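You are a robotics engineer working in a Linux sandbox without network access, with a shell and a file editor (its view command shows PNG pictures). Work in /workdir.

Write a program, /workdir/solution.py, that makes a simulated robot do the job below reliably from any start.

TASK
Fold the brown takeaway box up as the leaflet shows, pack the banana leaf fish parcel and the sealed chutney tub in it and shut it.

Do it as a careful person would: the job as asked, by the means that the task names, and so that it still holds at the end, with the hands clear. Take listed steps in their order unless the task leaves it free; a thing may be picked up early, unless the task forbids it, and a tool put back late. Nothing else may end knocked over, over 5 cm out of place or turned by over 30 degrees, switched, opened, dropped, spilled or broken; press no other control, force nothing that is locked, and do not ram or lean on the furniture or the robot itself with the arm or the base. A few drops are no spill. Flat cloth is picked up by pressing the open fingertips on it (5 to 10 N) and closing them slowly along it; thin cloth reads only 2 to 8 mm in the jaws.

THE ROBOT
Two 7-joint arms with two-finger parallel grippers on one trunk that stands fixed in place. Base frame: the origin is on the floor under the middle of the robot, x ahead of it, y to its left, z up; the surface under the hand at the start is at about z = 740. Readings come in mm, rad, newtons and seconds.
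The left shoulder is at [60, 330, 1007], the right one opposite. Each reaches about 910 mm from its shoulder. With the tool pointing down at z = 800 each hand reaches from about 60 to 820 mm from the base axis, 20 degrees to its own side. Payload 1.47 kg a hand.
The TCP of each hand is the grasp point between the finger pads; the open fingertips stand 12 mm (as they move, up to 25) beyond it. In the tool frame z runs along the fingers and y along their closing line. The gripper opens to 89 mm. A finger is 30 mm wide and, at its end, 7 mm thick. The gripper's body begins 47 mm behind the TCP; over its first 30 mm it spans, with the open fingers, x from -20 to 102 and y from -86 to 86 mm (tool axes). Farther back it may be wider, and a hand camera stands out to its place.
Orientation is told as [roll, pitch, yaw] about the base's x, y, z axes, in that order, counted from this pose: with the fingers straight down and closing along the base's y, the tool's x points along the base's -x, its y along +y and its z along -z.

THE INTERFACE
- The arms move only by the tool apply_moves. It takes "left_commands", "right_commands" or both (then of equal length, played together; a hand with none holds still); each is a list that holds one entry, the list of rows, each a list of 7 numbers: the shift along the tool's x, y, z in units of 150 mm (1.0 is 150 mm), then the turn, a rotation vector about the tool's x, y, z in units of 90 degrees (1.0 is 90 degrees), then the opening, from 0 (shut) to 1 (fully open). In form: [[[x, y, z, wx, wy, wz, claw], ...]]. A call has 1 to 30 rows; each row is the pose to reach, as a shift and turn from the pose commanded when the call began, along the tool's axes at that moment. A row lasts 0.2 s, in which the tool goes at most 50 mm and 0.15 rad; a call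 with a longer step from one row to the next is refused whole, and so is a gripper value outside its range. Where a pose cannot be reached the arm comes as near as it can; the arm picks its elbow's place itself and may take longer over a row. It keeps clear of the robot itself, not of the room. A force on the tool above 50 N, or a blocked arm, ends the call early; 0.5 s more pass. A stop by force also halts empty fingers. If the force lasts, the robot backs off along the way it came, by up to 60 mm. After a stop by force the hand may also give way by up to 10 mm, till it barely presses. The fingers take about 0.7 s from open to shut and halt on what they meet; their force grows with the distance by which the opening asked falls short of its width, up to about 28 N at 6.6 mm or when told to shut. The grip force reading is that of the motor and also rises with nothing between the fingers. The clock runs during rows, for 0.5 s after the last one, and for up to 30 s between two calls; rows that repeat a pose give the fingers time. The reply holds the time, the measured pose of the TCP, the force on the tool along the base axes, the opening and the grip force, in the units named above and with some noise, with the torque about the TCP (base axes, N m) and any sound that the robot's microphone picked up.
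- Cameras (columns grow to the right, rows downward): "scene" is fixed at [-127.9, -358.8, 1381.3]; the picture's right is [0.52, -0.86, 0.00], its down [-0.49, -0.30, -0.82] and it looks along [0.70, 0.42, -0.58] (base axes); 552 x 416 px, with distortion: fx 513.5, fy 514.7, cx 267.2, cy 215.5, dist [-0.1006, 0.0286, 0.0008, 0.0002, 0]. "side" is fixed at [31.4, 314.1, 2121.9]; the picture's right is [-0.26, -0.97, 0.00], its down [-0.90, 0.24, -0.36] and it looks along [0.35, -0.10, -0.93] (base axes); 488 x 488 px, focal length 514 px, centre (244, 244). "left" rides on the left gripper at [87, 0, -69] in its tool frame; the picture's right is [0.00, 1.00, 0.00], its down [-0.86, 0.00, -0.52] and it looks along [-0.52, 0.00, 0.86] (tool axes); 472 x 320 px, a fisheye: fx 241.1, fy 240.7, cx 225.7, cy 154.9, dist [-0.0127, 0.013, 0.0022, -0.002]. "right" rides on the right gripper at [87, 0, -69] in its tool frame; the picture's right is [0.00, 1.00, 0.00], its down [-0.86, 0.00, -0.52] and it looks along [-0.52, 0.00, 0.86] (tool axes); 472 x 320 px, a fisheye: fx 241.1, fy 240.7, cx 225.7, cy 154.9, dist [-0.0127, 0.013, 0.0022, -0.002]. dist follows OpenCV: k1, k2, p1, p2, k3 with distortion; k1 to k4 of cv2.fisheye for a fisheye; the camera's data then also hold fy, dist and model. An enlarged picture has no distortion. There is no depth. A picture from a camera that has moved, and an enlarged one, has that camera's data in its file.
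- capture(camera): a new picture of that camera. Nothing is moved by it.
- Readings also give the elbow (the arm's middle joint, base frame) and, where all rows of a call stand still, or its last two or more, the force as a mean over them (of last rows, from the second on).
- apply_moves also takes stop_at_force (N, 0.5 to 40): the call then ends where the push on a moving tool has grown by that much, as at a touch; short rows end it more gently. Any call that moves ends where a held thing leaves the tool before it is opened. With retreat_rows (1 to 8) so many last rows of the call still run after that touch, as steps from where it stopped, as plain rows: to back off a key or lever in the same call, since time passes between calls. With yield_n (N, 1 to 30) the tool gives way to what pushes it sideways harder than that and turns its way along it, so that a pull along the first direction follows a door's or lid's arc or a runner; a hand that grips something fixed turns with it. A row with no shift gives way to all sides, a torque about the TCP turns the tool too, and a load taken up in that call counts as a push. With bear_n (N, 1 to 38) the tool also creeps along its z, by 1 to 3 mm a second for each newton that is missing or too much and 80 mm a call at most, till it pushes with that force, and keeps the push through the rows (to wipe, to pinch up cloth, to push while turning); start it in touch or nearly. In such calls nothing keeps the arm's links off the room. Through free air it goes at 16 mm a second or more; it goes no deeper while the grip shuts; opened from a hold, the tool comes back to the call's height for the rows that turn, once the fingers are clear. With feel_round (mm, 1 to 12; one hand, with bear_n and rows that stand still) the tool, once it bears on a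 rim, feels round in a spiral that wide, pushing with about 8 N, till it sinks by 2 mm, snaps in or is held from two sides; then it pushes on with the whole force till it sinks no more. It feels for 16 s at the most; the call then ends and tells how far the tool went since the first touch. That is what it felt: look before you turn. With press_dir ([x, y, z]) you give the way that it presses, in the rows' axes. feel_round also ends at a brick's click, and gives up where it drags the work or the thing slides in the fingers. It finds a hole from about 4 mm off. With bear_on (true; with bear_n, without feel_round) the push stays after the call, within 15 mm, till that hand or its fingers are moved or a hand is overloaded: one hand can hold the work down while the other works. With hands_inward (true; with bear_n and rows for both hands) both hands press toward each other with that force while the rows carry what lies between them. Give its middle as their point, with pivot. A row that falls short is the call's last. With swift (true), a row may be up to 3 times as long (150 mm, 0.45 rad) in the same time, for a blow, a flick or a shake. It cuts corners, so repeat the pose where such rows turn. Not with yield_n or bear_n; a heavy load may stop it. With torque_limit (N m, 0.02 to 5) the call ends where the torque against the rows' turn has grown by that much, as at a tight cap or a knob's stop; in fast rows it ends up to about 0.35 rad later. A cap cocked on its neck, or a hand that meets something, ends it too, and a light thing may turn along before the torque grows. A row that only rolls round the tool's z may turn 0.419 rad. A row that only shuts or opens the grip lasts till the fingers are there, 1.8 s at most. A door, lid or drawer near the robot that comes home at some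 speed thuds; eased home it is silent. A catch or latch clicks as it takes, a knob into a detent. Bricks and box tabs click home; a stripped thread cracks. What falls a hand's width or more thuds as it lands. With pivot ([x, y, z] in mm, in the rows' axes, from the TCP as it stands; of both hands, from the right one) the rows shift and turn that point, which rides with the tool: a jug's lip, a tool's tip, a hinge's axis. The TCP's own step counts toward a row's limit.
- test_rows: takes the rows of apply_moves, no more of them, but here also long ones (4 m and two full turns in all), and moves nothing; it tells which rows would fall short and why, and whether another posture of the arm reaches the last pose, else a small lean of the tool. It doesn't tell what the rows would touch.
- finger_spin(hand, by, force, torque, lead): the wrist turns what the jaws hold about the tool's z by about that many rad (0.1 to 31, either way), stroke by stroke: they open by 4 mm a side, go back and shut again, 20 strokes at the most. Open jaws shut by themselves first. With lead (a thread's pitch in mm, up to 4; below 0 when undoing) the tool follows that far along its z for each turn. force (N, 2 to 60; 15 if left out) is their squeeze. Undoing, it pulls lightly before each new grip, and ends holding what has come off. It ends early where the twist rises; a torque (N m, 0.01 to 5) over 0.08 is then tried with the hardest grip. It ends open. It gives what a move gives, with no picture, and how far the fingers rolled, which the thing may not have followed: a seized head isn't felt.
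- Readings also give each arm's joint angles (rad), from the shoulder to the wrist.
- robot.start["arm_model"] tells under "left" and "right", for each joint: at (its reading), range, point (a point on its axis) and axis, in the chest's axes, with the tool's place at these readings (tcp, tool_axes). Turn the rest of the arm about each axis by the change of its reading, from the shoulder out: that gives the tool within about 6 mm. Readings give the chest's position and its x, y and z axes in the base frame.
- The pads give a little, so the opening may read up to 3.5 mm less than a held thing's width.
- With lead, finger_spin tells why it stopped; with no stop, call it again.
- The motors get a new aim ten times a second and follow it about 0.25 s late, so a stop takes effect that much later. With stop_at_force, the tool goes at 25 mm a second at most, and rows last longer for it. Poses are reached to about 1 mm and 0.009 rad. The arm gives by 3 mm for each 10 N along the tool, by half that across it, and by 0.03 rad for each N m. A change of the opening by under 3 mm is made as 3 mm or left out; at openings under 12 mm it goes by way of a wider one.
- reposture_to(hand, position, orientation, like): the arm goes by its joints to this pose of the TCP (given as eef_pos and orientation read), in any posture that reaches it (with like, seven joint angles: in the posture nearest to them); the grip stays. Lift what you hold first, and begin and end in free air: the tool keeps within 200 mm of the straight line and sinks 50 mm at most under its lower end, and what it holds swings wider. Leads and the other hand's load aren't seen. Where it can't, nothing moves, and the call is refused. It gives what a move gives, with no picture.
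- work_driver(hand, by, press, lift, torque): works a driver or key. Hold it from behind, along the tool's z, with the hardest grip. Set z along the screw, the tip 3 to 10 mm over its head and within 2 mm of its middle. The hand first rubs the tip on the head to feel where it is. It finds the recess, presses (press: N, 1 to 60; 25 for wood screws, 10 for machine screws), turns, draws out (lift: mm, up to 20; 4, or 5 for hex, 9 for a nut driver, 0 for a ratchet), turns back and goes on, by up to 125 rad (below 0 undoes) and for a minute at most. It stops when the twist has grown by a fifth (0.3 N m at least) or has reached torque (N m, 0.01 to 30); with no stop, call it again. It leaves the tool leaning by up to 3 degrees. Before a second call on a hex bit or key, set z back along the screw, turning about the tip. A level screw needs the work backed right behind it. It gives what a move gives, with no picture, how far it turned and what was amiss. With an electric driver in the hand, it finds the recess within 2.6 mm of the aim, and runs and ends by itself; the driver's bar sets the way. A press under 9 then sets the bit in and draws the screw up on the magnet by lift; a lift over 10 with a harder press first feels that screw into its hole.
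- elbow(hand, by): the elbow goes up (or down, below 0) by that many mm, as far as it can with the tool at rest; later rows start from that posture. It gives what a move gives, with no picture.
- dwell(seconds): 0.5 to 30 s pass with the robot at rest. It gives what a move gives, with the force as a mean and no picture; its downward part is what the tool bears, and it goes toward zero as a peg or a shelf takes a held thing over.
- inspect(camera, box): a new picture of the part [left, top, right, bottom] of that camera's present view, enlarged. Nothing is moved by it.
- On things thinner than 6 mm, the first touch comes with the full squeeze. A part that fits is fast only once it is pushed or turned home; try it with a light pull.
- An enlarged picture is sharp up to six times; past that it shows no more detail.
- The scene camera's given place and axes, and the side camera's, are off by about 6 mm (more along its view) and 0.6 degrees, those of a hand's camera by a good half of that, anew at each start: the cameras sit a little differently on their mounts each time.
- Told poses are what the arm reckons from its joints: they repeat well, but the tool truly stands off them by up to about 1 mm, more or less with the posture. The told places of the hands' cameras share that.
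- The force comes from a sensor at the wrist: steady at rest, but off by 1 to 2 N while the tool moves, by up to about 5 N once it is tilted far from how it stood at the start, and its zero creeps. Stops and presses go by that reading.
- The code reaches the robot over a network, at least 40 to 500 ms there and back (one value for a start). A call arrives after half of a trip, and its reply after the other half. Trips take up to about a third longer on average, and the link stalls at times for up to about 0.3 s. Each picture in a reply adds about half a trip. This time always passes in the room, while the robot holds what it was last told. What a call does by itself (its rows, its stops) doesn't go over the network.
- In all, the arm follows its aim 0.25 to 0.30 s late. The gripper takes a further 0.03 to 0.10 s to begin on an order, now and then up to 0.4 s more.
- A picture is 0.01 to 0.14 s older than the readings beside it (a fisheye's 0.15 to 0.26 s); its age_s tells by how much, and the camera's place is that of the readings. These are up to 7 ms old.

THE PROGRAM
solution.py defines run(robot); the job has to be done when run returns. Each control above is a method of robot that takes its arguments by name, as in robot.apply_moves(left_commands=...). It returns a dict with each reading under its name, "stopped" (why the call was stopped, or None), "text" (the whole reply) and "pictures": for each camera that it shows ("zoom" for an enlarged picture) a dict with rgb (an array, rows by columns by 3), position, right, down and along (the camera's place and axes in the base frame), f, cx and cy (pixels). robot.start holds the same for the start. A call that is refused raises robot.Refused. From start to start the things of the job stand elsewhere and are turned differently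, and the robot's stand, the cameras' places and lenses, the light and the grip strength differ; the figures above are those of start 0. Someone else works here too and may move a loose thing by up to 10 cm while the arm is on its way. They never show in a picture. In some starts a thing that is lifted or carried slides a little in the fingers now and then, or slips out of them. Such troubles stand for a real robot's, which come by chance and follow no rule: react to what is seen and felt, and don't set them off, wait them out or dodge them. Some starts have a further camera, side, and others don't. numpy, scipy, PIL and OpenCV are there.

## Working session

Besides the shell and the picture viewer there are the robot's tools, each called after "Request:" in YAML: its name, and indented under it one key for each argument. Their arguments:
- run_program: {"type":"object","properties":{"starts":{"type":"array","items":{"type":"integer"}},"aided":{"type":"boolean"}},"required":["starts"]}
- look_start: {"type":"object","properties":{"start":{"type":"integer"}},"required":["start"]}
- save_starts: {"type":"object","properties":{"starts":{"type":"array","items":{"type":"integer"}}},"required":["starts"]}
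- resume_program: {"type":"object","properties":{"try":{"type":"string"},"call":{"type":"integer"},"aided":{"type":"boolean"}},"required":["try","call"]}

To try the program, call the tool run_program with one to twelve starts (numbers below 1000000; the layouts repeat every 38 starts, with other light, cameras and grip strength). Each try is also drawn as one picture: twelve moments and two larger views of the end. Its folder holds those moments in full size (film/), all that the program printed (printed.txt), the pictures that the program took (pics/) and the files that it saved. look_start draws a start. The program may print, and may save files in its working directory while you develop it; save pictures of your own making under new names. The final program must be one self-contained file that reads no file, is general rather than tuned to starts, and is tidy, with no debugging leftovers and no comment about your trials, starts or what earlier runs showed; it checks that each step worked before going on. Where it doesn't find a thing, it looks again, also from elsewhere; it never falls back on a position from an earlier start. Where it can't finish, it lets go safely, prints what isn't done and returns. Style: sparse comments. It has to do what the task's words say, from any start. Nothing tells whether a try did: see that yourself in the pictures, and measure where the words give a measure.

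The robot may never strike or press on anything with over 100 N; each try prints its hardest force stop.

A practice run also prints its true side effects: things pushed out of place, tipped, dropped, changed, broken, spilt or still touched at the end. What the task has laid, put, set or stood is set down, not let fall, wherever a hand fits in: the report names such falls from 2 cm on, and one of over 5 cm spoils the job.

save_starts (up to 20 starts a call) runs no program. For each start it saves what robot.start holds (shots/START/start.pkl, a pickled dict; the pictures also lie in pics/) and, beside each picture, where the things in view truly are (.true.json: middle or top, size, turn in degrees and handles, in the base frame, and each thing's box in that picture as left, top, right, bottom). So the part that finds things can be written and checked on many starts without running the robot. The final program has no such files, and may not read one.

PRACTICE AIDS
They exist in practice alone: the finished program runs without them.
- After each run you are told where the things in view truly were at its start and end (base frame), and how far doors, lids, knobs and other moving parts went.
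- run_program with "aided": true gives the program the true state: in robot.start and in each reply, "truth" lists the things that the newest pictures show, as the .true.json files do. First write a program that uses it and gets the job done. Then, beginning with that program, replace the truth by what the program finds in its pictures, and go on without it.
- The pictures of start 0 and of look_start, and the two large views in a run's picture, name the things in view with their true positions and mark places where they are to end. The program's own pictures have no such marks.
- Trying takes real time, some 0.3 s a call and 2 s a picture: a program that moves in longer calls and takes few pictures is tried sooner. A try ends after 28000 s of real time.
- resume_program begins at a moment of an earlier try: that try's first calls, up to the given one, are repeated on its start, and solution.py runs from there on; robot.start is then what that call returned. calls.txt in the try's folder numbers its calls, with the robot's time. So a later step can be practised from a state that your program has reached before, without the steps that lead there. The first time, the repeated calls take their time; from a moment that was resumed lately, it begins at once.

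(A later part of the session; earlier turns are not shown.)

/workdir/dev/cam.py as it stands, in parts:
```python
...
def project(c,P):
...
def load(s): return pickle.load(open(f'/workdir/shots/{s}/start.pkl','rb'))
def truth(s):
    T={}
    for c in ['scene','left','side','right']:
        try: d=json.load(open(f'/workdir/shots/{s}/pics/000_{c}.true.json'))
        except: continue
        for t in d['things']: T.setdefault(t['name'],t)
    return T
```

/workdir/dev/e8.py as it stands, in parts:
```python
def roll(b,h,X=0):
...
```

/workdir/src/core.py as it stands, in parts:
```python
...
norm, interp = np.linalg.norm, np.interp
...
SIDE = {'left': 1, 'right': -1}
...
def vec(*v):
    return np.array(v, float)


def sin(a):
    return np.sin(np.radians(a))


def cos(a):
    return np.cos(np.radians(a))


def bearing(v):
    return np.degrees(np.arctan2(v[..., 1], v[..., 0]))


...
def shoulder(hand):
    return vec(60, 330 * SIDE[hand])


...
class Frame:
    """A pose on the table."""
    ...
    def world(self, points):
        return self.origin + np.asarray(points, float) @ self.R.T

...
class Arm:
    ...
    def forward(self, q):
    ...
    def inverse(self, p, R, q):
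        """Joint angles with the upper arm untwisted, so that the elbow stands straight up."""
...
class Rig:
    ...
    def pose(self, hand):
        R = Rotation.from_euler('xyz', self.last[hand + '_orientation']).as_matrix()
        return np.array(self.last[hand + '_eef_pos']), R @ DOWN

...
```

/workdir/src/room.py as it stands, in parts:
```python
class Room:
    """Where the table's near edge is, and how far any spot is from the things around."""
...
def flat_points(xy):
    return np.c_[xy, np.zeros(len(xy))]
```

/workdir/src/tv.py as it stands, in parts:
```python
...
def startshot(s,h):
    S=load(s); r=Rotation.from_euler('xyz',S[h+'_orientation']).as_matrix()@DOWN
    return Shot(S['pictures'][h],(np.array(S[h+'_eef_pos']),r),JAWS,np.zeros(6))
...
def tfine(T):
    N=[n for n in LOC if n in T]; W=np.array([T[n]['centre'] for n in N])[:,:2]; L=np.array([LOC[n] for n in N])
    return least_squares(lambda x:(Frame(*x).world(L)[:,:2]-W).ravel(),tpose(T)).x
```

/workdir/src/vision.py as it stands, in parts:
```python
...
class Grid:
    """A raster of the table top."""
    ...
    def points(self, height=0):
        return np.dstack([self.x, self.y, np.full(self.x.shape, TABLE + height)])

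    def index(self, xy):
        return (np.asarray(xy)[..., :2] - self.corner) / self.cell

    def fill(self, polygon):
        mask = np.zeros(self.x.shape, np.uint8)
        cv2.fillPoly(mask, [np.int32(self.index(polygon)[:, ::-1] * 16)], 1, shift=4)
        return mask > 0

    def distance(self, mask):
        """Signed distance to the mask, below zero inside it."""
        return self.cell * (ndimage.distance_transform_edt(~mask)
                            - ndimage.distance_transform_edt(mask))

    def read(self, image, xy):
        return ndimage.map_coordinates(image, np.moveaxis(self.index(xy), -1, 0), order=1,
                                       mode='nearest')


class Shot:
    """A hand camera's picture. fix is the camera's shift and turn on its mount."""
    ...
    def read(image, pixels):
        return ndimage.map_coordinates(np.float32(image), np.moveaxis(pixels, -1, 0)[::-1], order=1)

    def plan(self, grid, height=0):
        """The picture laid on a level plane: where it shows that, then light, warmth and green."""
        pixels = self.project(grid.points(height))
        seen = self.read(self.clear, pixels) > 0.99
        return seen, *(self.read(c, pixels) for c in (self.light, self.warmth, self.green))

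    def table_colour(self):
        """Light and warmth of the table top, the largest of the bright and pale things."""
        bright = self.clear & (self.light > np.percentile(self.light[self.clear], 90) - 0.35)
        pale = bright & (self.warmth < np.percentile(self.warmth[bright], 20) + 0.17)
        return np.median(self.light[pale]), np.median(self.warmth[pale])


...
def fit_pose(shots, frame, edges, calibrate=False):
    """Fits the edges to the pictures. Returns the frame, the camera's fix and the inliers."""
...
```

View /workdir/pics/w.png

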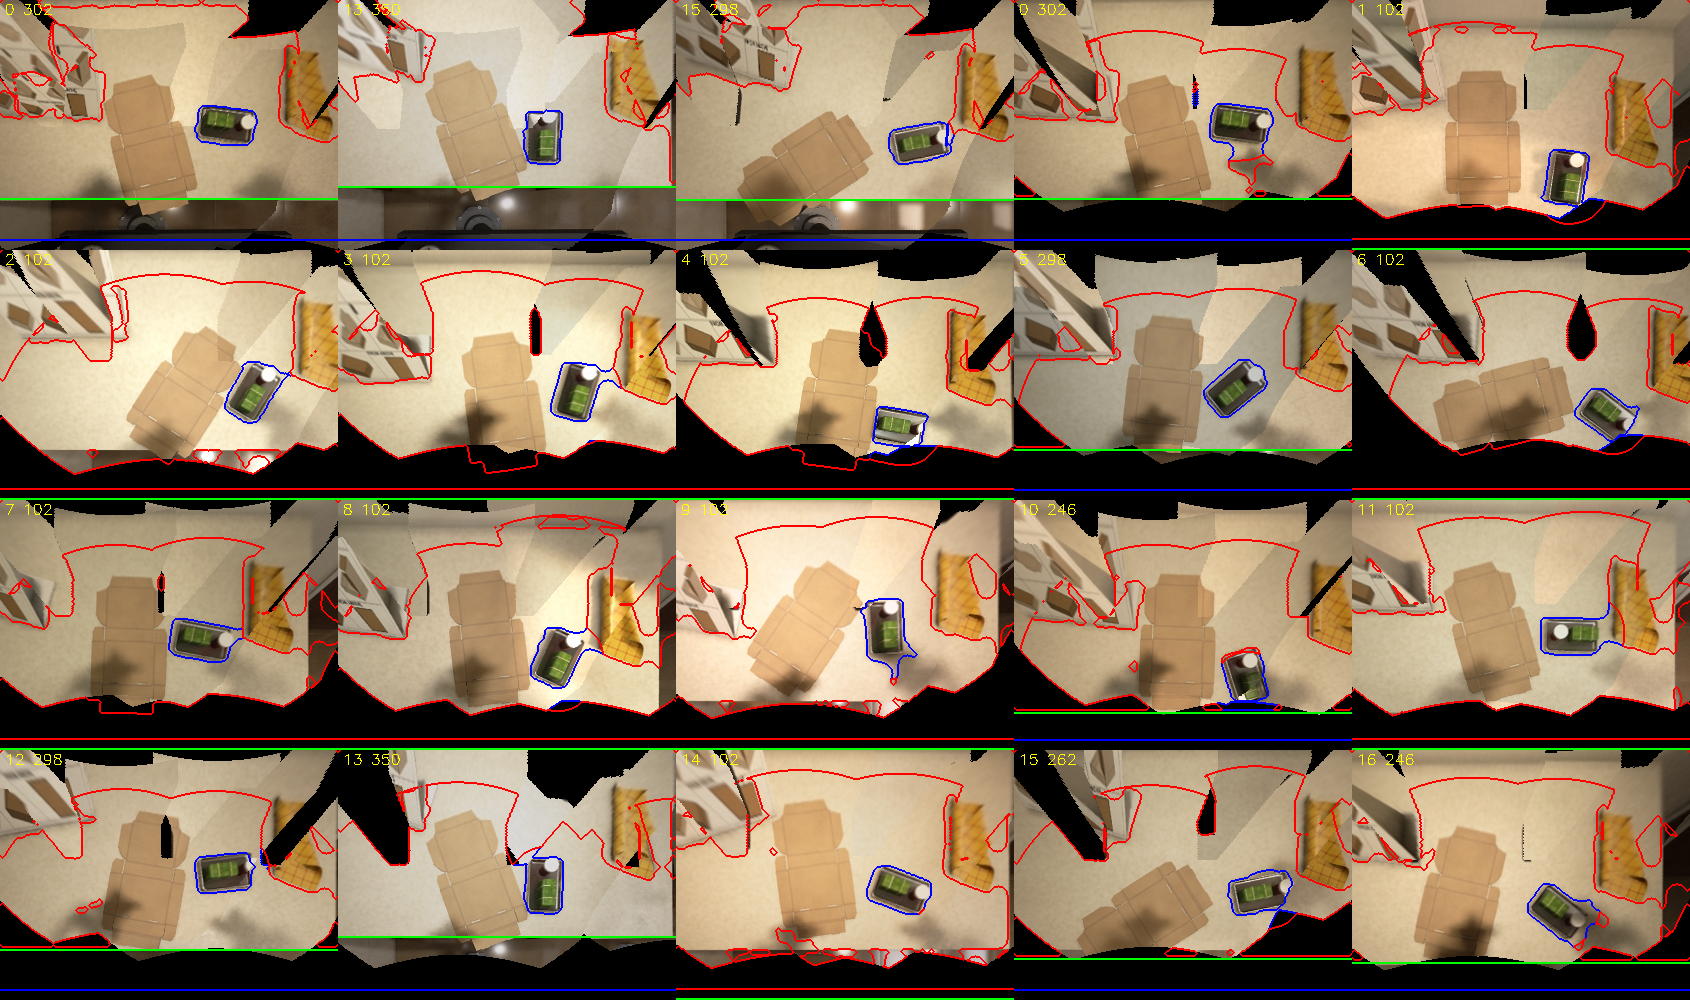

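```bash
cd /workdir/src; cat > /tmp/mk.py <<'E'
exec(open('/workdir/src/tv.py').read()); exec(open('/workdir/src/room.py').read())
import cam
out={}
for s in range(38):
    shots=[startshot(s,h) for h in SIDE]; T=truth(s); g=Frame(*tfine(T)); G=Grid(4); S=load(s)
    for x in shots: fit_pose([x],g,SHAPES['flat'][1],True)
    c=S['pictures']['side']; u=np.nan_to_num(cam.project(c,G.points()),nan=-9); L=Shot.read(c['rgb'].mean(2),u)
    ok=(L>0)&(np.abs(G.y)<450); d=np.where(ok[2:]&ok[:-2],L[2:]-L[:-2],np.nan)
    prof=np.nan_to_num(np.nanmedian(d[:80],1)); edge=G.x[prof.argmax()+1,0]
    x=shots[0]; seen,l,w,gr=x.plan(G); tl,tw=x.table_colour()
    own=G.distance(G.fill(g.world(flat_points(SHAPES['flat'][0]))))<9
    ws=ndimage.gaussian_filter(w,1)
    m=seen&(ws<tw-.085)&(G.y>100)&(G.x>edge+250)&(G.x<1000)&~own
    sharp=(ndimage.gaussian_gradient_magnitude(x.warmth,1)>.022); m&=G.distance((x.read(sharp,x.project(G.points()))>.5)&seen&~own)<30
    m=ndimage.binary_opening(m,iterations=1); lab,n=ndimage.label(G.distance(m)<30); m&=lab==np.bincount(lab[m]).argmax()
    P=np.c_[G.x[m],G.y[m]]; P=np.vstack([P,P+(0,300),P+(200,0)]); tall=G.fill(cv2.convexHull(np.float32(P))[:,0])&~own
    t=T.get('small steel tray')
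    if t is None: t={13:{'centre':[546,-114],'yaw':88},21:{'centre':[505,-110],'yaw':18},27:{'centre':[590,-260],'yaw':0}}[s]
    low=G.fill(Frame(*t['centre'][:2],t['yaw']).world([(65,102,0),(65,-102,0),(-65,-102,0),(-65,102,0)]))
    out[s]=(g.pose,edge,tall,low); k=(P[:,0]+P[:,1]).argmin(); print(s,edge,P[k],end=' | ')
pickle.dump(out,open('/workdir/src/maps.pkl','wb'))
E
python3 /tmp/mk.py 2>&1 | grep -v -i Warn
cat > plan.py <<'E'
REACH = 700
LOCK = 14


def outline_points(shape, gap=25):
    corners = SHAPES[shape][0]
    return np.vstack([np.linspace(a, b, int(norm(b - a) / gap) + 1, endpoint=False)
                      for a, b in zip(corners, np.roll(corners, -1, axis=0))])


def spread(poses, points):
    """Box points in the base frame, for each of many poses."""
    x, y = np.array(points, float).T
    c, s = cos(poses[..., 2:]), sin(poses[..., 2:])
    return np.stack([poses[..., :1] + c * x - s * y, poses[..., 1:2] + s * x + c * y], -1)


def hand_slack(room, poses, hand, x, y, heading, touch=False):
    """How many mm are to spare around an upright hand at this box point."""
    stalk = vec(sin(heading), -cos(heading))
    tip, camera = np.moveaxis(spread(poses, [(x, y), (x, y) + 95 * stalk]), -2, 0)
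    slack = [room.grid.read(room.tall, tip) - 60, room.grid.read(room.tall, camera) - 30,
             REACH - norm(tip - shoulder(hand), axis=-1), tip[..., 0] - 195,
             norm(tip - shoulder(hand), axis=-1) - 200]
    if touch:
        slack += [room.grid.read(room.any, tip) - 20, tip[..., 0] - room.edge - 12]
    return np.min(slack, axis=0)


def outline_slack(room, poses, shape):
    return room.grid.read(room.any, spread(poses, outline_points(shape))).min(axis=-1)


STAGES = {
    'ears': ('sides', -30, [(h, -SIDE[h] * x, y, -90 * SIDE[h], touch) for h in SIDE
                            for x, y, touch in ((171, 0, True), (142, 95, False), (125, 135, False),
                                                (142, -95, False), (125, -135, False))]),
    'front': ('sides', 100, [('right', 15, -216, 0, True), ('left', -35, 50, -90, False)]),
    'lid': ('tray', 20, [('left', -158, 232, -90, True), ('right', 158, 232, 90, True),
                         ('left', -15, 364, 180, True), ('right', 55, -83, 90, False)]),
    'pack': ('open', 95, [('left', 0, 290, 180, False), ('right', 0, -135, 90, False)]),
}


def stage_slack(room, poses, stages):
    slack = []
    for stage in stages:
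        shape, setback, hands = STAGES[stage]
        slack += [outline_slack(room, poses, shape), poses[..., 0] - room.edge - setback]
        slack += [hand_slack(room, poses, *hand) for hand in hands]
    return np.min(slack, axis=0)


def best_pose(room, frame, stages):
    """A pose near the present one with room for these stages, and what it has to spare."""
    poses = np.stack(np.meshgrid(np.arange(260, 640, 10.), np.arange(-120, 260, 10.),
                                 np.arange(-114, -65, 4.)), -1).reshape(-1, 3)
    slack = stage_slack(room, poses, stages)
    merit = (np.minimum(slack, 25) - 0.5 * np.abs(poses[:, 2] + 90)
             - 0.03 * norm(poses[:, :2] - frame.pose[:2], axis=1) - 0.03 * np.abs(poses[:, 1] - 80))
    return Frame(*poses[merit.argmax()]), slack[merit.argmax()]


E
cat > /tmp/t.py <<'E'
exec(open('/workdir/src/tv.py').read()); exec(open('/workdir/src/room.py').read()); exec(open('/workdir/src/plan.py').read())
M=pickle.load(open('/workdir/src/maps.pkl','rb')); ims=[]
np.set_printoptions(precision=0)
for s,(p,edge,tall,low) in M.items():
    r=Room.__new__(Room); G=r.grid=Grid(4); r.edge=edge; r.any=G.distance(tall|low|(G.x<140)); r.tall=G.distance(tall); f=Frame(*p)
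    im=np.full(G.x.shape+(3,),200,np.uint8); im[G.x<edge]=90; im[tall]=(0,0,200); im[low]=(200,0,0)
    def poly(f,sh,c): cv2.polylines(im,[np.int32(G.index(f.world(flat_points(SHAPES[sh][0])))[:,::-1])],True,c)
    poly(f,'flat',(0,0,0)); o=[]
    for st,c in ((['ears','front'],(0,150,0)),(['ears'],None),(['front'],None),(['lid'],(255,0,255)),(['pack'],None)):
        g,k=best_pose(r,f,st); o.append('%s %3d'%(g.pose,k))
        if c: poly(g,STAGES[st[0]][0],c)
    print(s,edge,*o,sep=' | ')
    im=np.ascontiguousarray(im[::-1,::-1][30:,50:-60]); cv2.putText(im,str(s),(4,14),0,.5,(0,255,255)); ims.append(im)
ims+=[ims[0]*0]*2
cv2.imwrite('/workdir/pics/w.png',np.vstack([np.hstack(ims[i:i+8]) for i in range(0,40,8)]))
E
time python3 /tmp/t.py 2>&1 | grep -v Warn
```

```text
0 300 [844 362] | 1 204 [804 350] | Traceback (most recent call last):
  File "/tmp/mk.py", line 15, in <module>
    m=ndimage.binary_opening(m,iterations=1); lab,n=ndimage.label(G.distance(m)<30); m&=lab==np.bincount(lab[m]).argmax()
                                                                                             ~~~~~~~~~~~~~~~~~~~~~~~~~~^^
ValueError: attempt to get argmax of an empty sequence
Traceback (most recent call last):
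  File "/tmp/t.py", line 2, in <module>
    M=pickle.load(open('/workdir/src/maps.pkl','rb')); ims=[]
                  ~~~~^^^^^^^^^^^^^^^^^^^^^^^^^^^^^^
FileNotFoundError: [Errno 2] No such file or directory: '/workdir/src/maps.pkl'
real	0m0.416s
user	0m0.483s
sys	0m0.061s
```

View /workdir/pics/w.png

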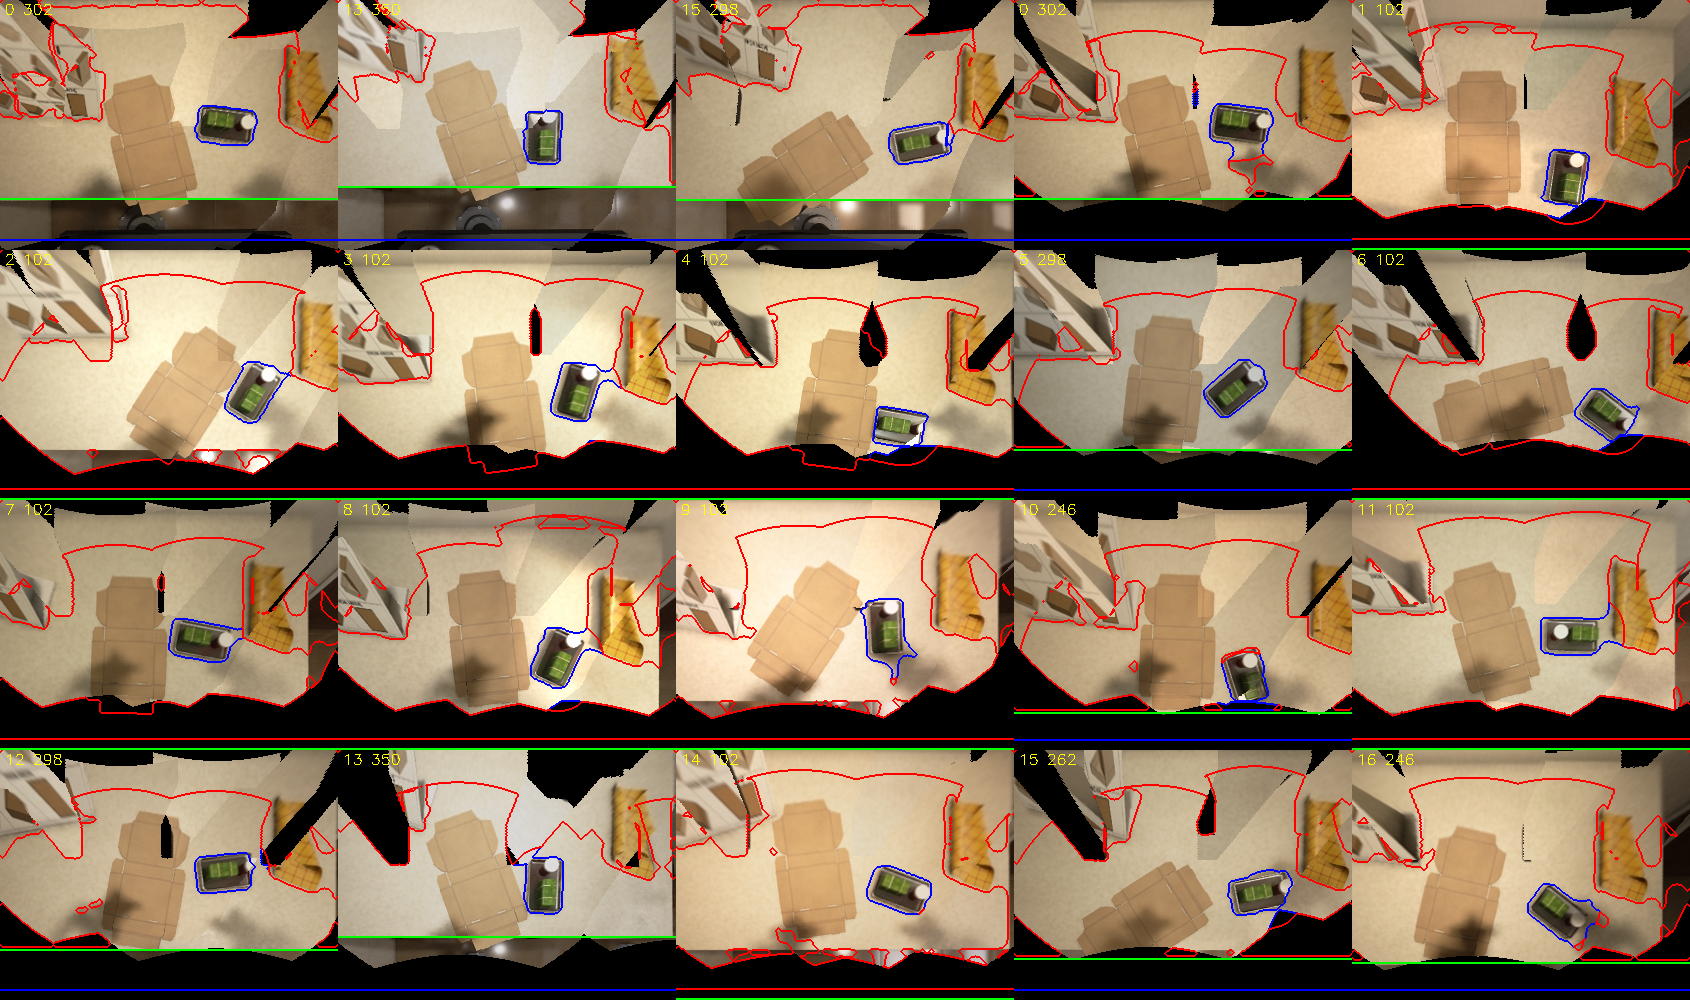

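```bash
cd /workdir/src; python3 - <<'E'
s=open('/tmp/mk.py').read()
a=s.index("    ws=ndimage"); b=s.index("    P=np.c_[G.x[m]")
s=s[:a]+"""    sharp=(ndimage.gaussian_gradient_magnitude(x.warmth,1)>.018)
    m=(x.read(sharp,x.project(G.points()))>.5)&ndimage.binary_erosion(seen,iterations=2)&~ndimage.binary_dilation(own,iterations=2)&(G.y>120)&(G.x>edge+280)&(G.x<1000)&(G.y<620)
    lab,n=ndimage.label(m,np.ones((3,3))); m&=np.bincount(lab.ravel())[lab]>25
"""+s[b:]
s=s.replace("k=(P[:,0]+P[:,1]).argmin()","k=(P[:,0]+P[:,1]).argmin()")
open('/tmp/mk.py','w').write(s)
E
python3 /tmp/mk.py 2>&1 | grep -v -i Warn; time python3 /tmp/t.py 2>&1 | grep -v Warn
```

```text
0 300 [616 306] | 1 204 [692 378] | 2 300 [812 190] | 3 248 [596 334] | 4 252 [648 386] | 5 300 [700 290] | 6 260 [648 250] | 7 244 [604 586] | 8 204 [644 334] | 9 288 [572 466] | 10 252 [584 222] | 11 248 [656 386] | 12 308 [824 322] | 13 180 [800 354] | 14 300 [700 402] | 15 296 [740 250] | 16 256 [644 502] | 17 344 [672 238] | 18 260 [728 330] | 19 192 [728 386] | 20 248 [664 450] | 21 296 [784 318] | 22 196 [612 402] | 23 240 [652 230] | 24 248 [680 438] | 25 204 [616 206] | 26 212 [600 322] | 27 296 [672 242] | 28 188 [676 286] | 29 304 [868 426] | 30 188 [620 454] | 31 176 [848 254] | 32 312 [860 254] | 33 236 [640 450] | 34 292 [844 222] | 35 300 [724 554] | 36 204 [540 262] | 37 252 [600 426] | 
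0 | 300 | [530.  40. -98.]   2 | [420.  80. -90.]  31 | [560.  80. -90.]  32 | [350.  60. -78.]  23 | [420. 150. -90.]  25
1 | 204 | [480. 120. -90.]  27 | [480. 120. -90.]  27 | [480.  80. -90.]  48 | [330.  90. -90.]  27 | [400.  90. -90.]  25
2 | 300 | [560.  20. -90.]  26 | [460.  80. -90.]  31 | [560.  20. -90.]  30 | [340. 100. -90.]  20 | [420. 130. -90.]  19
3 | 248 | [560.  30. -90.]  20 | [420.  70. -90.]  30 | [510.  80. -90.]  34 | [310.  60. -90.]  27 | [390.  80. -90.]  31
4 | 252 | [520.  80. -90.]  32 | [520.  80. -90.]  32 | [510.  80. -90.]  30 | [320.  80. -90.]  33 | [390.  80. -90.]  31
5 | 300 | [540. 110. -86.]  -3 | [440. 110. -90.]  28 | [560.  80. -90.]  32 | [350. 150. -90.]  25 | [420. 150. -90.]  25
6 | 260 | [540. -40. -90.]  24 | [450.  60. -90.]  30 | [520.  80. -90.]  32 | [320.  80. -90.]  33 | [390.  80. -90.]  31
7 | 244 | [ 500.  210. -106.]  24 | [430. 160. -90.]  29 | [500. 150. -90.]  28 | [360. 210. -90.]  27 | [420. 150. -90.]  25
8 | 204 | [460. 110. -78.]  28 | [420. 140. -86.]  24 | [470.  80. -90.]  38 | [320.  80. -90.]  33 | [400.  90. -90.]  25
9 | 288 | [ 540.  140. -102.]  18 | [490. 150. -90.]  25 | [550.  80. -90.]  33 | [340. 140. -90.]  26 | [410. 120. -90.]  26
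10 | 252 | [480. -10. -74.]   4 | [370.  60. -94.]  24 | [510.  30. -90.]  28 | [300. -10. -82.]  26 | [390.  70. -90.]  27
11 | 248 | [490. 150. -86.]  15 | [440. 100. -90.]  27 | [510.  80. -90.]  34 | [350. 150. -90.]  25 | [400.  90. -90.]  25
12 | 308 | [ 560.  120. -102.]  23 | [500. 120. -90.]  32 | [570.  80. -90.]  34 | [360. 200. -90.]  26 | [430. 190. -90.]  25
13 | 180 | [480. 170. -90.]  25 | [480. 170. -90.]  25 | [500.  90. -90.]  27 | [350. 160. -90.]  27 | [400.  90. -90.]  25
14 | 300 | [ 540.  120. -114.]  24 | [450.  90. -90.]  26 | [560.  80. -90.]  32 | [350. 150. -90.]  25 | [420. 150. -90.]  25
15 | 296 | [540.  50. -86.]   9 | [460.  80. -90.]  30 | [550.  50. -90.]  26 | [340. 110. -90.]  24 | [420. 150. -90.]  25
16 | 256 | [ 510.  210. -102.]  20 | [440. 220. -90.]  31 | [510. 130. -90.]  26 | [350. 150. -90.]  25 | [440. 250. -90.]  25
17 | 344 | [580. -50. -86.]   8 | [480.  50. -90.]  24 | [600.  50. -90.]  28 | [380.   0. -70.]  15 | [450.  20. -66.]  11
18 | 260 | [510. 190. -98.]  15 | [410. 130. -90.]  27 | [520. 110. -90.]  27 | [350. 170. -90.]  27 | [410. 120. -90.]  26
19 | 192 | [490. 160. -90.]  27 | [490. 160. -90.]  27 | [530.  80. -90.]  33 | [350. 150. -90.]  25 | [400.  90. -90.]  25
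20 | 248 | [510. 110. -90.]  25 | [500. 140. -90.]  26 | [510. 100. -90.]  25 | [330. 100. -90.]  28 | [410. 120. -90.]  26
21 | 296 | [ 530.  190. -110.]  13 | [450. 200. -90.]  26 | [550. 140. -90.]  26 | [350. 180. -90.]  28 | [420. 150. -90.]  25
22 | 196 | [450. 140. -86.]  17 | [450. 140. -86.]  17 | [500. 150. -90.]  30 | [320. 150. -90.]  30 | [420. 150. -90.]  25
23 | 240 | [490.  20. -82.]  21 | [460.   0. -90.]  27 | [500.  60. -90.]  32 | [320.  80. -90.]  33 | [390.  80. -90.]  31
24 | 248 | [ 490.  200. -114.]  23 | [420. 220. -90.]  25 | [510. 140. -90.]  27 | [350. 150. -90.]  25 | [420. 150. -90.]  25
25 | 204 | [450. -10. -78.]  20 | [400.  50. -90.]  20 | [460.  40. -90.]  28 | [300.  30. -86.]  26 | [390.  70. -90.]  27
26 | 212 | [550.  20. -90.]  22 | [390.  80. -90.]  28 | [470.  80. -90.]  30 | [310.  60. -90.]  26 | [360.  80. -90.]  30
27 | 296 | [520.  40. -86.]  -2 | [480.  40. -90.]  26 | [550.  20. -90.]  26 | [340. 110. -90.]  24 | [410. 100. -90.]  19
28 | 188 | [450. 120. -90.]  26 | [450. 120. -90.]  26 | [450.  80. -90.]  25 | [330.  90. -90.]  27 | [390.  80. -90.]  26
29 | 304 | [ 550.  170. -110.]  25 | [420.  90. -90.]  29 | [560.  90. -90.]  28 | [350. 150. -90.]  25 | [430. 190. -90.]  25
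30 | 188 | [ 440.  200. -102.]  25 | [420. 210. -90.]  25 | [500. 160. -90.]  29 | [320. 190. -90.]  27 | [420. 160. -90.]  28
31 | 176 | [480.  90. -90.]  27 | [480.  90. -90.]  27 | [470.  80. -90.]  59 | [330.  90. -90.]  27 | [400.  90. -90.]  25
32 | 312 | [560.  70. -94.]  19 | [490. 130. -90.]  26 | [570.  80. -90.]  30 | [360. 200. -90.]  26 | [430. 180. -90.]  23
33 | 236 | [ 490.  190. -110.]  27 | [420. 190. -90.]  25 | [510. 130. -90.]  28 | [340. 130. -90.]  26 | [410. 130. -90.]  27
34 | 292 | [ 540.  170. -114.]  24 | [460. 170. -90.]  25 | [550.  90. -98.]  27 | [340. 120. -90.]  27 | [420. 150. -90.]  25
35 | 300 | [ 550.  170. -110.]  28 | [470. 170. -90.]  27 | [560.  90. -90.]  27 | [350. 150. -90.]  25 | [420. 150. -90.]  25
36 | 204 | [490. -30. -90.]  11 | [360.  60. -90.]  15 | [460.  70. -90.]  28 | [290. -10. -78.]  25 | [370.  80. -90.]  40
37 | 252 | [ 500.  160. -102.]  15 | [420. 110. -90.]  27 | [510.  80. -90.]  25 | [310. 150. -90.]  30 | [400.  90. -90.]  25
real	0m19.032s
user	0m17.595s
sys	0m1.121s
```

View /workdir/pics/w.png

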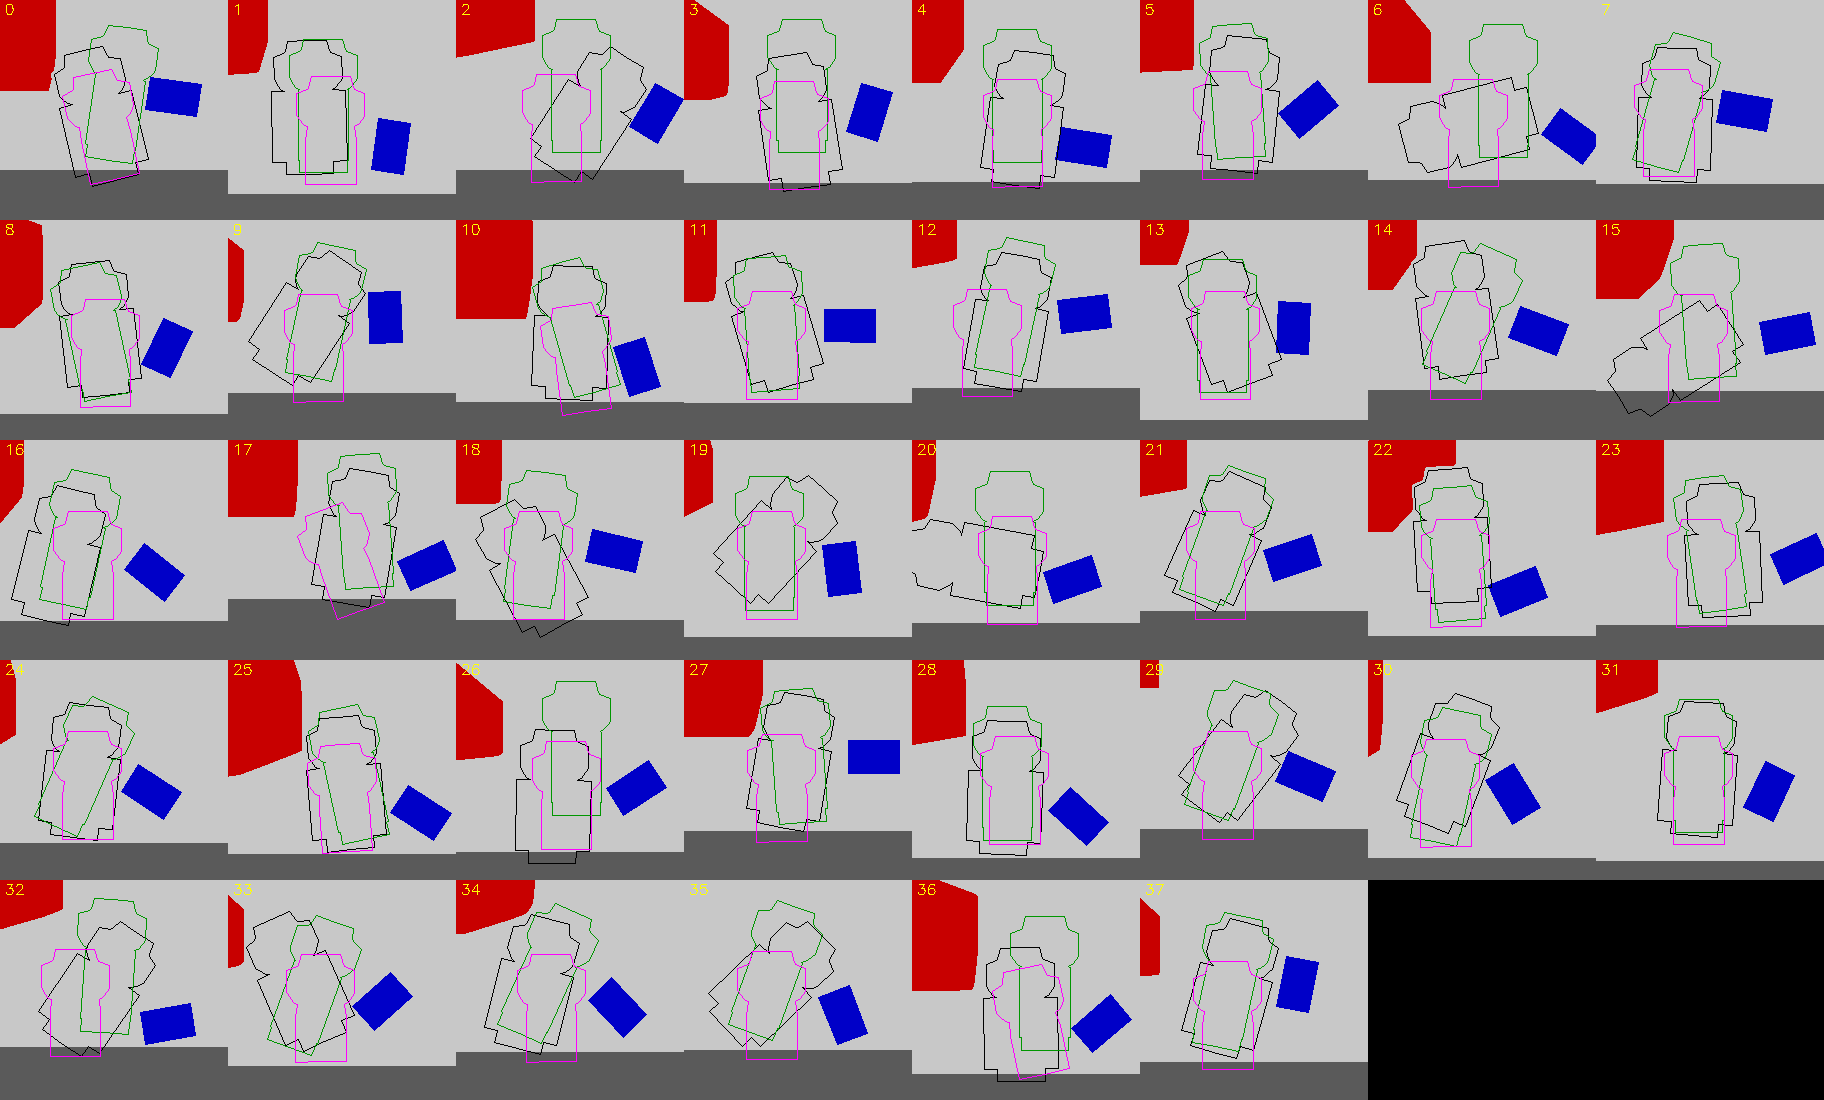

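```bash
cd /workdir; for r in 031 036 037; do echo "## $r"; cut -c1-150 runs/${r}_start28/printed.txt; done; echo; grep -v "^    [0-9]" runs/050_start28/printed.txt | cut -c1-130 | head -50
```

```text
## 031
    428,129,741 y-90 t0 LBE=71 LFE=71 LS=82 RBE=84 RFE=87 RS=90
  resync left [ 4.1 -1.8  1.2]
hold right [-0.6 -1. ] [ 0.7 -1.1 27. ]
    425,129,741 y-90 t0 LBE=83 LFE=86 LS=90 RBE=84 RFE=87 RS=90
hold left [-0.9  0.5] [-0.1 -1.2 27.1]
   z0 -0.4 [ 0.7 -0.1  3.9]
   0 t=232 [  14.9 -204.7   -0. ] F [ 0.4 -9.2  4.5] w 0.0 shift [-0.1  0.1]
   30 t=239 [  16.  -191.8   48. ] F [ 0.6 -5.5  1. ] w 0.0 shift [-0.2  1.1]
   70 t=246 [  14.3 -136.4   74.6] F [-0.  -3.8  2.7] w 0.0 shift [-0.3  1.3]
    427,129,741 y-90 t0 FW=39 IW=13 LBE=83 LFE=86 LS=89 RBE=84 RFE=87 RS=90 WT=44
   (88, 46) t=250 [ 15.6 -72.5  84.9] F [-0.8 -2.1  0.5] w 0.0 shift [-0.3  1.3]
    427,129,741 y-90 t0 FW=90 IW=6 LBE=83 LFE=90 LS=88 RBE=84 RFE=90 RS=90 WT=34
   (90, 75) t=251 [ 15.  -57.7  65.3] F [ 0.7 -1.9  2.7] w 0.0 shift [-0.3  1.3]
    427,129,741 y-90 t0 FW=90 IW=11 LBE=83 LFE=90 LS=88 RBE=84 RFE=90 RS=90 WT=63
   (90, 102) t=253 [ 13.5 -42.3  46.3] F [-0.2 -1.3  5.8] w 0.0 shift [-0.3  1.3]
    427,129,741 y-90 t0 FW=90 IW=9 LBE=83 LFE=90 LS=89 RBE=84 RFE=90 RS=90 WT=95
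   (90, 126) t=255 [ 14.4 -36.7  28.8] F [-0.7  1.4  6. ] w 0.0 shift [-0.3  1.3]
    427,129,741 y-90 t0 FW=90 IW=32 LBE=83 LFE=90 LS=90 RBE=84 RFE=90 RS=90 WT=98
   (90, 145) t=257 [ 15.5 -46.1  16.7] F [-0.5  3.2  3.8] w 0.0 shift [-0.3  1.3]
    427,129,741 y-90 t0 FW=90 IW=56 LBE=83 LFE=90 LS=90 RBE=84 RFE=90 RS=90 WT=98
    427,129,741 y-90 t0 FW=51 IW=32 LBE=83 LFE=87 LS=90 RBE=84 RFE=87 RS=90 WT=57
## 036
    427,129,741 y-90 t0 FW=51 IW=32 LBE=83 LS=90 RBE=84 RS=90 WT=57
   up t=278 [ 19.5 -69.4  52.3] F [ 0.4 -2.  -0.5] w 48.3 shift [-0.1  0.2]
   ((-89, 26, 47, 14), 1.4) t=280 [ 19.3 -67.3  32.7] F [ 1.1 -1.2  2.3] w 45.8 shift [-0.1  0.2]
   ((-88, 14, 35, 2), 1.1) t=281 [ 18.4 -71.6  16.9] F [-1.4  0.   3. ] w 33.9 shift [-0.1  0.2]
   ((-88, 9, 27, -2), 2.6) t=283 [ 18.8 -75.6  10.3] F [-0.5 -0.1  3.6] w 28.0 shift [-0.1  0.2]
   (-2, 20.7) t=284 [ 18.9 -76.6  10.4] F [ 1.3 -4.2  6. ] w 23.4 shift [-0.1  0.2]
    427,129,741 y-90 t0 FW=90 IW=73 LBE=83 LS=90 RBE=84 RFE=90 RS=90 WT=87
   (2, 21.8) t=287 [ 18.7 -79.4  11.2] F [-1.6 -3.3  3.5] w 17.8 shift [-0.1  0.2]
    427,129,741 y-90 t0 FW=88 IW=89 LBE=83 LS=89 RBE=84 RFE=89 RS=90 WT=78
   (6, 14.0) t=289 [ 19.  -80.9  11.6] F [-2.  -2.1  1.9] w 14.3 shift [-0.1  0.2]
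    427,129,741 y-89 t0 FW=89 IW=101 LBE=83 LS=89 RBE=84 RFE=89 RS=90 WT=71
   (10, 22.8) t=292 [ 19.  -80.9  11.7] F [-2.9  3.1  2.7] w 14.3 shift [-0.1  0.2]
    427,129,741 y-89 t0 FW=89 IW=103 LBE=83 LS=89 RBE=84 RFE=89 RS=89 WT=70
   (10, 23.7) t=294 [ 19.  -81.   11.7] F [-2.2  2.9  2.5] w 14.3 shift [-0.1  0.2]
    427,129,741 y-89 t0 FW=89 IW=102 LBE=83 LS=89 RBE=84 RFE=89 RS=89 WT=71
   (5, 22.8) t=296 [ 19.2 -81.6  12. ] F [-0.7  0.6  2.7] w 13.3 shift [-0.1  0.1]
    427,129,741 y-89 t0 FW=89 IW=103 LBE=83 LS=89 RBE=84 RFE=89 RS=89 WT=70
   (0, 22.8) t=298 [ 19.1 -83.7  11.6] F [ 0.6 -3.6  7. ] w 9.1 shift [-0.1  0.1]
    427,129,741 y-89 t0 FW=90 IW=109 LBE=83 LS=89 RBE=84 RFE=89 RS=89 WT=71
   (0, 23.4) t=300 [ 19.1 -83.7  11.6] F [-2.   0.5  4.7] w 9.1 shift [-0.1  0.1]
    427,129,741 y-89 t0 FW=89 IW=108 LBE=83 LS=89 RBE=84 RFE=89 RS=89 WT=71
    427,129,741 y-89 t0 FW=89 IW=102 LBE=83 LS=89 RBE=84 RFE=89 RS=89 WT=76
## 037
    427,129,741 y-89 t0 FW=89 IW=102 LBE=83 LS=89 RBE=84 RFE=89 RS=89 WT=76
    427,129,741 y-89 t0 FW=89 IW=101 LBE=83 LS=89 RBE=84 RFE=89 RS=89 WT=77
   53 t=307 [ 19.5 -80.4  53.7] F [0.3 0.2 0.8] w 0.0 shift [0. 0.]
    427,129,741 y-89 t0 FW=89 IW=99 LBE=83 LS=89 RBE=84 RFE=89 RS=89 WT=79
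  !! ['heard: click, click']
   50 t=309 [ 19.5 -80.2  53.2] F [ 2.2 -1.1  7.5] w 0.0 shift [0. 0.]
    427,129,741 y-89 t0 FW=89 IW=98 LBE=83 LS=89 RBE=84 RFE=89 RS=89 WT=80
   46 t=310 [ 19.3 -79.2  53. ] F [ 4.7 -2.1 12.7] w 0.0 shift [0. 0.]
    427,129,741 y-89 t0 FW=90 IW=98 LBE=83 LS=89 RBE=84 RFE=90 RS=89 WT=81
   42 t=312 [ 19.4 -79.1  51.9] F [ 6.4 -3.8 19.2] w 0.0 shift [-0.1  0. ]
    427,129,741 y-90 t0 FW=90 IW=90 LBE=83 LS=89 RBE=84 RFE=90 RS=89 WT=88
time: 312.2
left_eef_pos: [482.1, 164.9, 766.7]
left_orientation: [-0.244, -0.003, -1.567]
left_ft_force: [1.5, -0.1, 25.6]
left_mean force: [1.49, 0.09, 25.53]
left_wrist_torque: [0.04, 0.12, 0.0]
left_width: 0.0
left_grip_force: 16.9
left_joint angles: [0.291, 0.428, 0.049, 2.075, 0.084, 0.871, 1.85]
left_elbow: [220.8, 279.2, 1252.0]
right_eef_pos: [348.2, 108.9, 816.1]
right_orientation: [0.004, -0.002, 1.578]
right_ft_force: [-3.7, -6.4, 19.2]
right_mean force: [-3.74, -6.39, 19.31]
right_wrist_torque: [-0.24, 0.16, -0.01]
right_width: 0.0
right_grip_force: 18.6
right_joint angles: [1.51, 0.449, -0.559, 1.991, 0.333, 0.792, 2.321]
right_elbow: [97.9, -164.9, 1251.9]
right joints allow a turn about the tool's z of: [1.222, -6.283]
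chest position: [-0.6, -0.4, 1006.9]
chest axes: [[1.0, 0.0, 0.0007], [0.0, 1.0, 0.0004], [-0.0007, -0.0004, 1.0]] ['stopped', 'text', 'time', 'left_eef_pos', 'left_orientation', 'left_ft
    427,129,741 y-90 t0 FW=89 IW=90 LBE=83 LS=89 RBE=84 RFE=89 RS=89 WT=88

hold right [-0.4 -0.4 -0.5] [-0.5 -5.4 35.3] [0.8 0.7 0.9]
   z0 0.7 [-0.4  0.   3.1]
   0 t=410 [-15.4 356.3   1.2] F [-0.7 21.3  3. ] w 0.0 shift [0. 0.]
   ref -0.17891861866839065
   18 t=412 [-16.4 353.9  13.5] F [-1.7 20.3  0.9] w 0.0 shift [-0.  -0.6]
   34 t=413 [-16.5 349.5  23.9] F [-1.3 20.   6.1] w 0.0 shift [-0.  -0.7]
   46 t=414 [-16.2 343.   29.4] F [-2.3 14.7  7.9] w 0.0 shift [ 0.1 -0.7]
   60 t=416 [-14.3 327.2  23. ] F [ 0.4  3.4 -2. ] w 0.0 shift [ 0.1 -0.7]
   86 t=417 [-13.9 316.7  36. ] F [-0.4  2.9 -1.5] w 0.0 shift [-0.  -0.7]
   100 t=418 [-14.2 308.8  35.9] F [ 0.1  4.  -1.2] w 0.0 shift [ 0.1 -0.7]
hold left [-0.7 -0.1 -0.6] [-6.4  1.1 35.1] [-0.5  0.3  0.1]
   z0 -0.4 [ 0.2 -0.   1.4]
   0 t=442 [151.8 230.8   0.1] F [20.1 -0.8  4.5] w 0.0 shift [-0.  -0.1]
   ref -0.35928097382124236
   18 t=444 [150.6 230.9  10.9] F [19.7  0.6 -0.8] w 0.0 shift [-0.1 -0.1]
   34 t=445 [146.6 231.   21. ] F [20.3  0.1  4.9] w 0.0 shift [-0.2 -0.1]
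   46 t=446 [137.9 231.   29.2] F [12.7  0.3  6.9] w 0.0 shift [-0.2 -0.1]
   60 t=448 [125.9 227.5  27.7] F [ 3.8  1.  -1. ] w 0.0 shift [-0.2 -0.1]
   86 t=449 [112.8 229.7  35.3] F [ 3.6 -0.4 -1.6] w 0.0 shift [-0.2 -0.1]
   157 t=452 [ 78.2 230.2  14.2] F [2.3 1.2 2.2] w 0.0 shift [-0.2 -0.1]
   0 t=486 [-94.  195.3  16.6] F [-1.   0.7 -0.2] w 2.8 shift [0. 0.]
   88 t=493 [-95.2  77.1 111.4] F [-2.7  3.7  0.3] w 3.1 shift [0. 0.]
   42 t=505 [-94.2 157.4  85. ] F [-1.6  1.6  0. ] w 3.1 shift [0. 0.]
banana leaf fish parcel [303. -72.   9.] -313.0
   ask 54 53.9 0.2 [-0.1  0.5 -0.4]
   ask 45 48.6 8.7 [ 0.1  0.5 -0.4]
   load [0.3, 0.0, -1.6] 48.6 8.4
   down t=535 [-32.1  10.    8.5] F [-0.2  0.6  1.6] w 48.6 shift [0. 0.]
sealed chutney tub [233.  -7.   9.] -313.0
   ask 54 54.2 0.1 [ 0.1  0.5 -0.3]
   ask 46 50.4 18.0 [ 0.1  0.4 -0.1]
   load [0.4, 0.0, -0.5] 50.4 17.8
   down t=555 [52.4 10.5  8.6] F [-0.2  1.   1.3] w 50.4 shift [0. 0.]
```

```bash
cd /workdir/src; cat > /tmp/t.py <<'E'
exec(open('/workdir/src/tv.py').read())
S=load(0); arms={h:Arm(S['arm_model'][h],vec(0,0,1007)) for h in SIDE}
np.set_printoptions(precision=2)
def ik(h,wp):
    p,R,_=wp; q=arms[h].inverse(p,R,vec(-SIDE[h]*np.radians(bearing(p[:2]-shoulder(h))),.2,0,2,0,.8,0)); e=norm(arms[h].forward(q)[0]-p)
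    return '%s%s'%(q[[1,3,4,5,6]],' X' if e>1 else '')
for x0 in (290,330,380,420):
  for y0 in (0,110,160,210):
    f=Frame(x0,y0,-90)
    def P(th): return f.tip(-94.4,86.6+108.4*cos(th)-15*sin(th),1.45+108.4*sin(th)+15*cos(th),0,0,interp(th,[0,88],[-35,45]))
    print(x0,y0,ik('left',P(0)),ik('left',P(44)),ik('left',P(88)),'R',ik('right',f.tip(55,-83,20,90)))
E
python3 /tmp/t.py; grep -v "^    [0-9]" ../runs/042_start28/printed.txt | head; sed -n 1,3p ../runs/050_start28/calls.txt | cut -c1-300
```

```text
290 0 [ 0.8   1.44  0.22  1.47 -2.84] [ 0.06  2.36 -0.08  0.66 -2.51] [-0.32  2.82 -1.47  0.58 -0.99] R [-0.13  2.81 -0.    0.46  2.65]
290 110 [ 0.69  1.63  0.12  1.42 -2.98] [-0.09  2.53 -0.05  0.62 -2.78] [-0.66  3.08 -1.69  0.28 -1.17] R [ 0.16  2.46 -0.    0.53  2.78]
290 160 [ 0.67  1.67  0.08  1.41 -3.05] [-0.13  2.58 -0.03  0.61 -2.92] [-0.71  3.09 -2.03  0.05 -1.06] R [ 0.28  2.28 -0.    0.58  2.82]
290 210 [ 0.66  1.69  0.03  1.4  -3.11] [-0.15  2.6  -0.01  0.61 -3.06] [-0.66  2.99 -2.77 -0.03 -0.38] R [ 0.4   2.09 -0.    0.65  2.85]
330 0 [ 0.95  1.18  0.2   1.59 -2.84] [ 0.16  2.23 -0.07  0.68 -2.57] [-0.21  2.73 -1.58  0.51 -0.98] R [-0.06  2.74 -0.    0.46  2.54]
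330 110 [ 0.83  1.4   0.11  1.52 -2.98] [ 0.03  2.4  -0.04  0.63 -2.81] [-0.44  2.91 -1.94  0.25 -0.95] R [ 0.2   2.4  -0.    0.54  2.69]
330 160 [ 0.8   1.44  0.07  1.51 -3.05] [-0.01  2.44 -0.03  0.62 -2.94] [-0.47  2.91 -2.3   0.11 -0.76] R [ 0.31  2.23 -0.    0.6   2.74]
330 210 [ 0.78  1.47  0.02  1.5  -3.11] [-0.03  2.46 -0.01  0.62 -3.07] [-0.46  2.86 -2.83  0.04 -0.29] R [ 0.43  2.04 -0.    0.67  2.77]
380 0 [ 1.29  0.55  0.2   1.88 -2.81] [ 0.28  2.05 -0.06  0.73 -2.62] [-0.09  2.6  -1.67  0.44 -0.98] R [ 0.02  2.64 -0.    0.48  2.43]
380 110 [ 1.04  1.    0.11  1.7  -2.98] [ 0.17  2.22 -0.04  0.67 -2.85] [-0.24  2.73 -2.09  0.23 -0.83] R [ 0.26  2.31 -0.    0.57  2.59]
380 160 [ 1.    1.07  0.06  1.67 -3.04] [ 0.14  2.26 -0.02  0.66 -2.96] [-0.27  2.73 -2.42  0.14 -0.62] R [ 0.37  2.14 -0.    0.63  2.64]
380 210 [ 0.98  1.11  0.02  1.66 -3.11] [ 0.12  2.28 -0.01  0.65 -3.08] [-0.26  2.7  -2.88  0.08 -0.24] R [ 0.48  1.95 -0.    0.7   2.69]
420 0 [ 1.36  0.43  0.19  1.91 -2.82] X [ 0.39  1.9  -0.05  0.78 -2.66] [ 0.01  2.49 -1.72  0.39 -0.99] R [ 0.1   2.54 -0.    0.5   2.35]
420 110 [ 1.3   0.53  0.1   1.91 -2.97] X [ 0.28  2.06 -0.03  0.72 -2.87] [-0.11  2.6  -2.15  0.21 -0.8 ] R [ 0.31  2.23 -0.    0.6   2.52]
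420 160 [ 1.34  0.45  0.06  1.95 -3.03] X [ 0.25  2.1  -0.02  0.7  -2.98] [-0.13  2.59 -2.47  0.13 -0.59] R [ 0.42  2.06 -0.    0.66  2.57]
420 210 [ 1.37  0.4   0.02  1.98 -3.1 ] [ 0.24  2.13 -0.01  0.69 -3.09] [-0.13  2.56 -2.89  0.08 -0.23] R [ 0.54  1.87 -0.    0.74  2.62]
   hold t=478 [ 54.4 -83.5  20.3] F [-0.2  0.2  0. ] w 9.4 shift [0. 0.]
   0 t=489 [-94.4 193.5  16. ] F [-0.2 -0.2 -0.1] w 2.8 shift [0. 0.]
   30 t=492 [-95.6 173.2  67.6] F [-2.   3.8 -2.1] w 2.8 shift [0. 0.]
   60 t=495 [-97.2 128.9 103.3] F [-1.5  4.7 -1.8] w 3.1 shift [0. 0.]
   88 t=498 [-95.8  75.9 111.6] F [-1.2  3.4 -1.5] w 3.1 shift [0. 0.]
   50 t=510 [-94.8 143.6  93.5] F [ 0.3  0.7 -0.8] w 2.8 shift [0. 0.]
1 0.1 s capture
2 6.1 s reposture_to
3 12.5 s reposture_to
```

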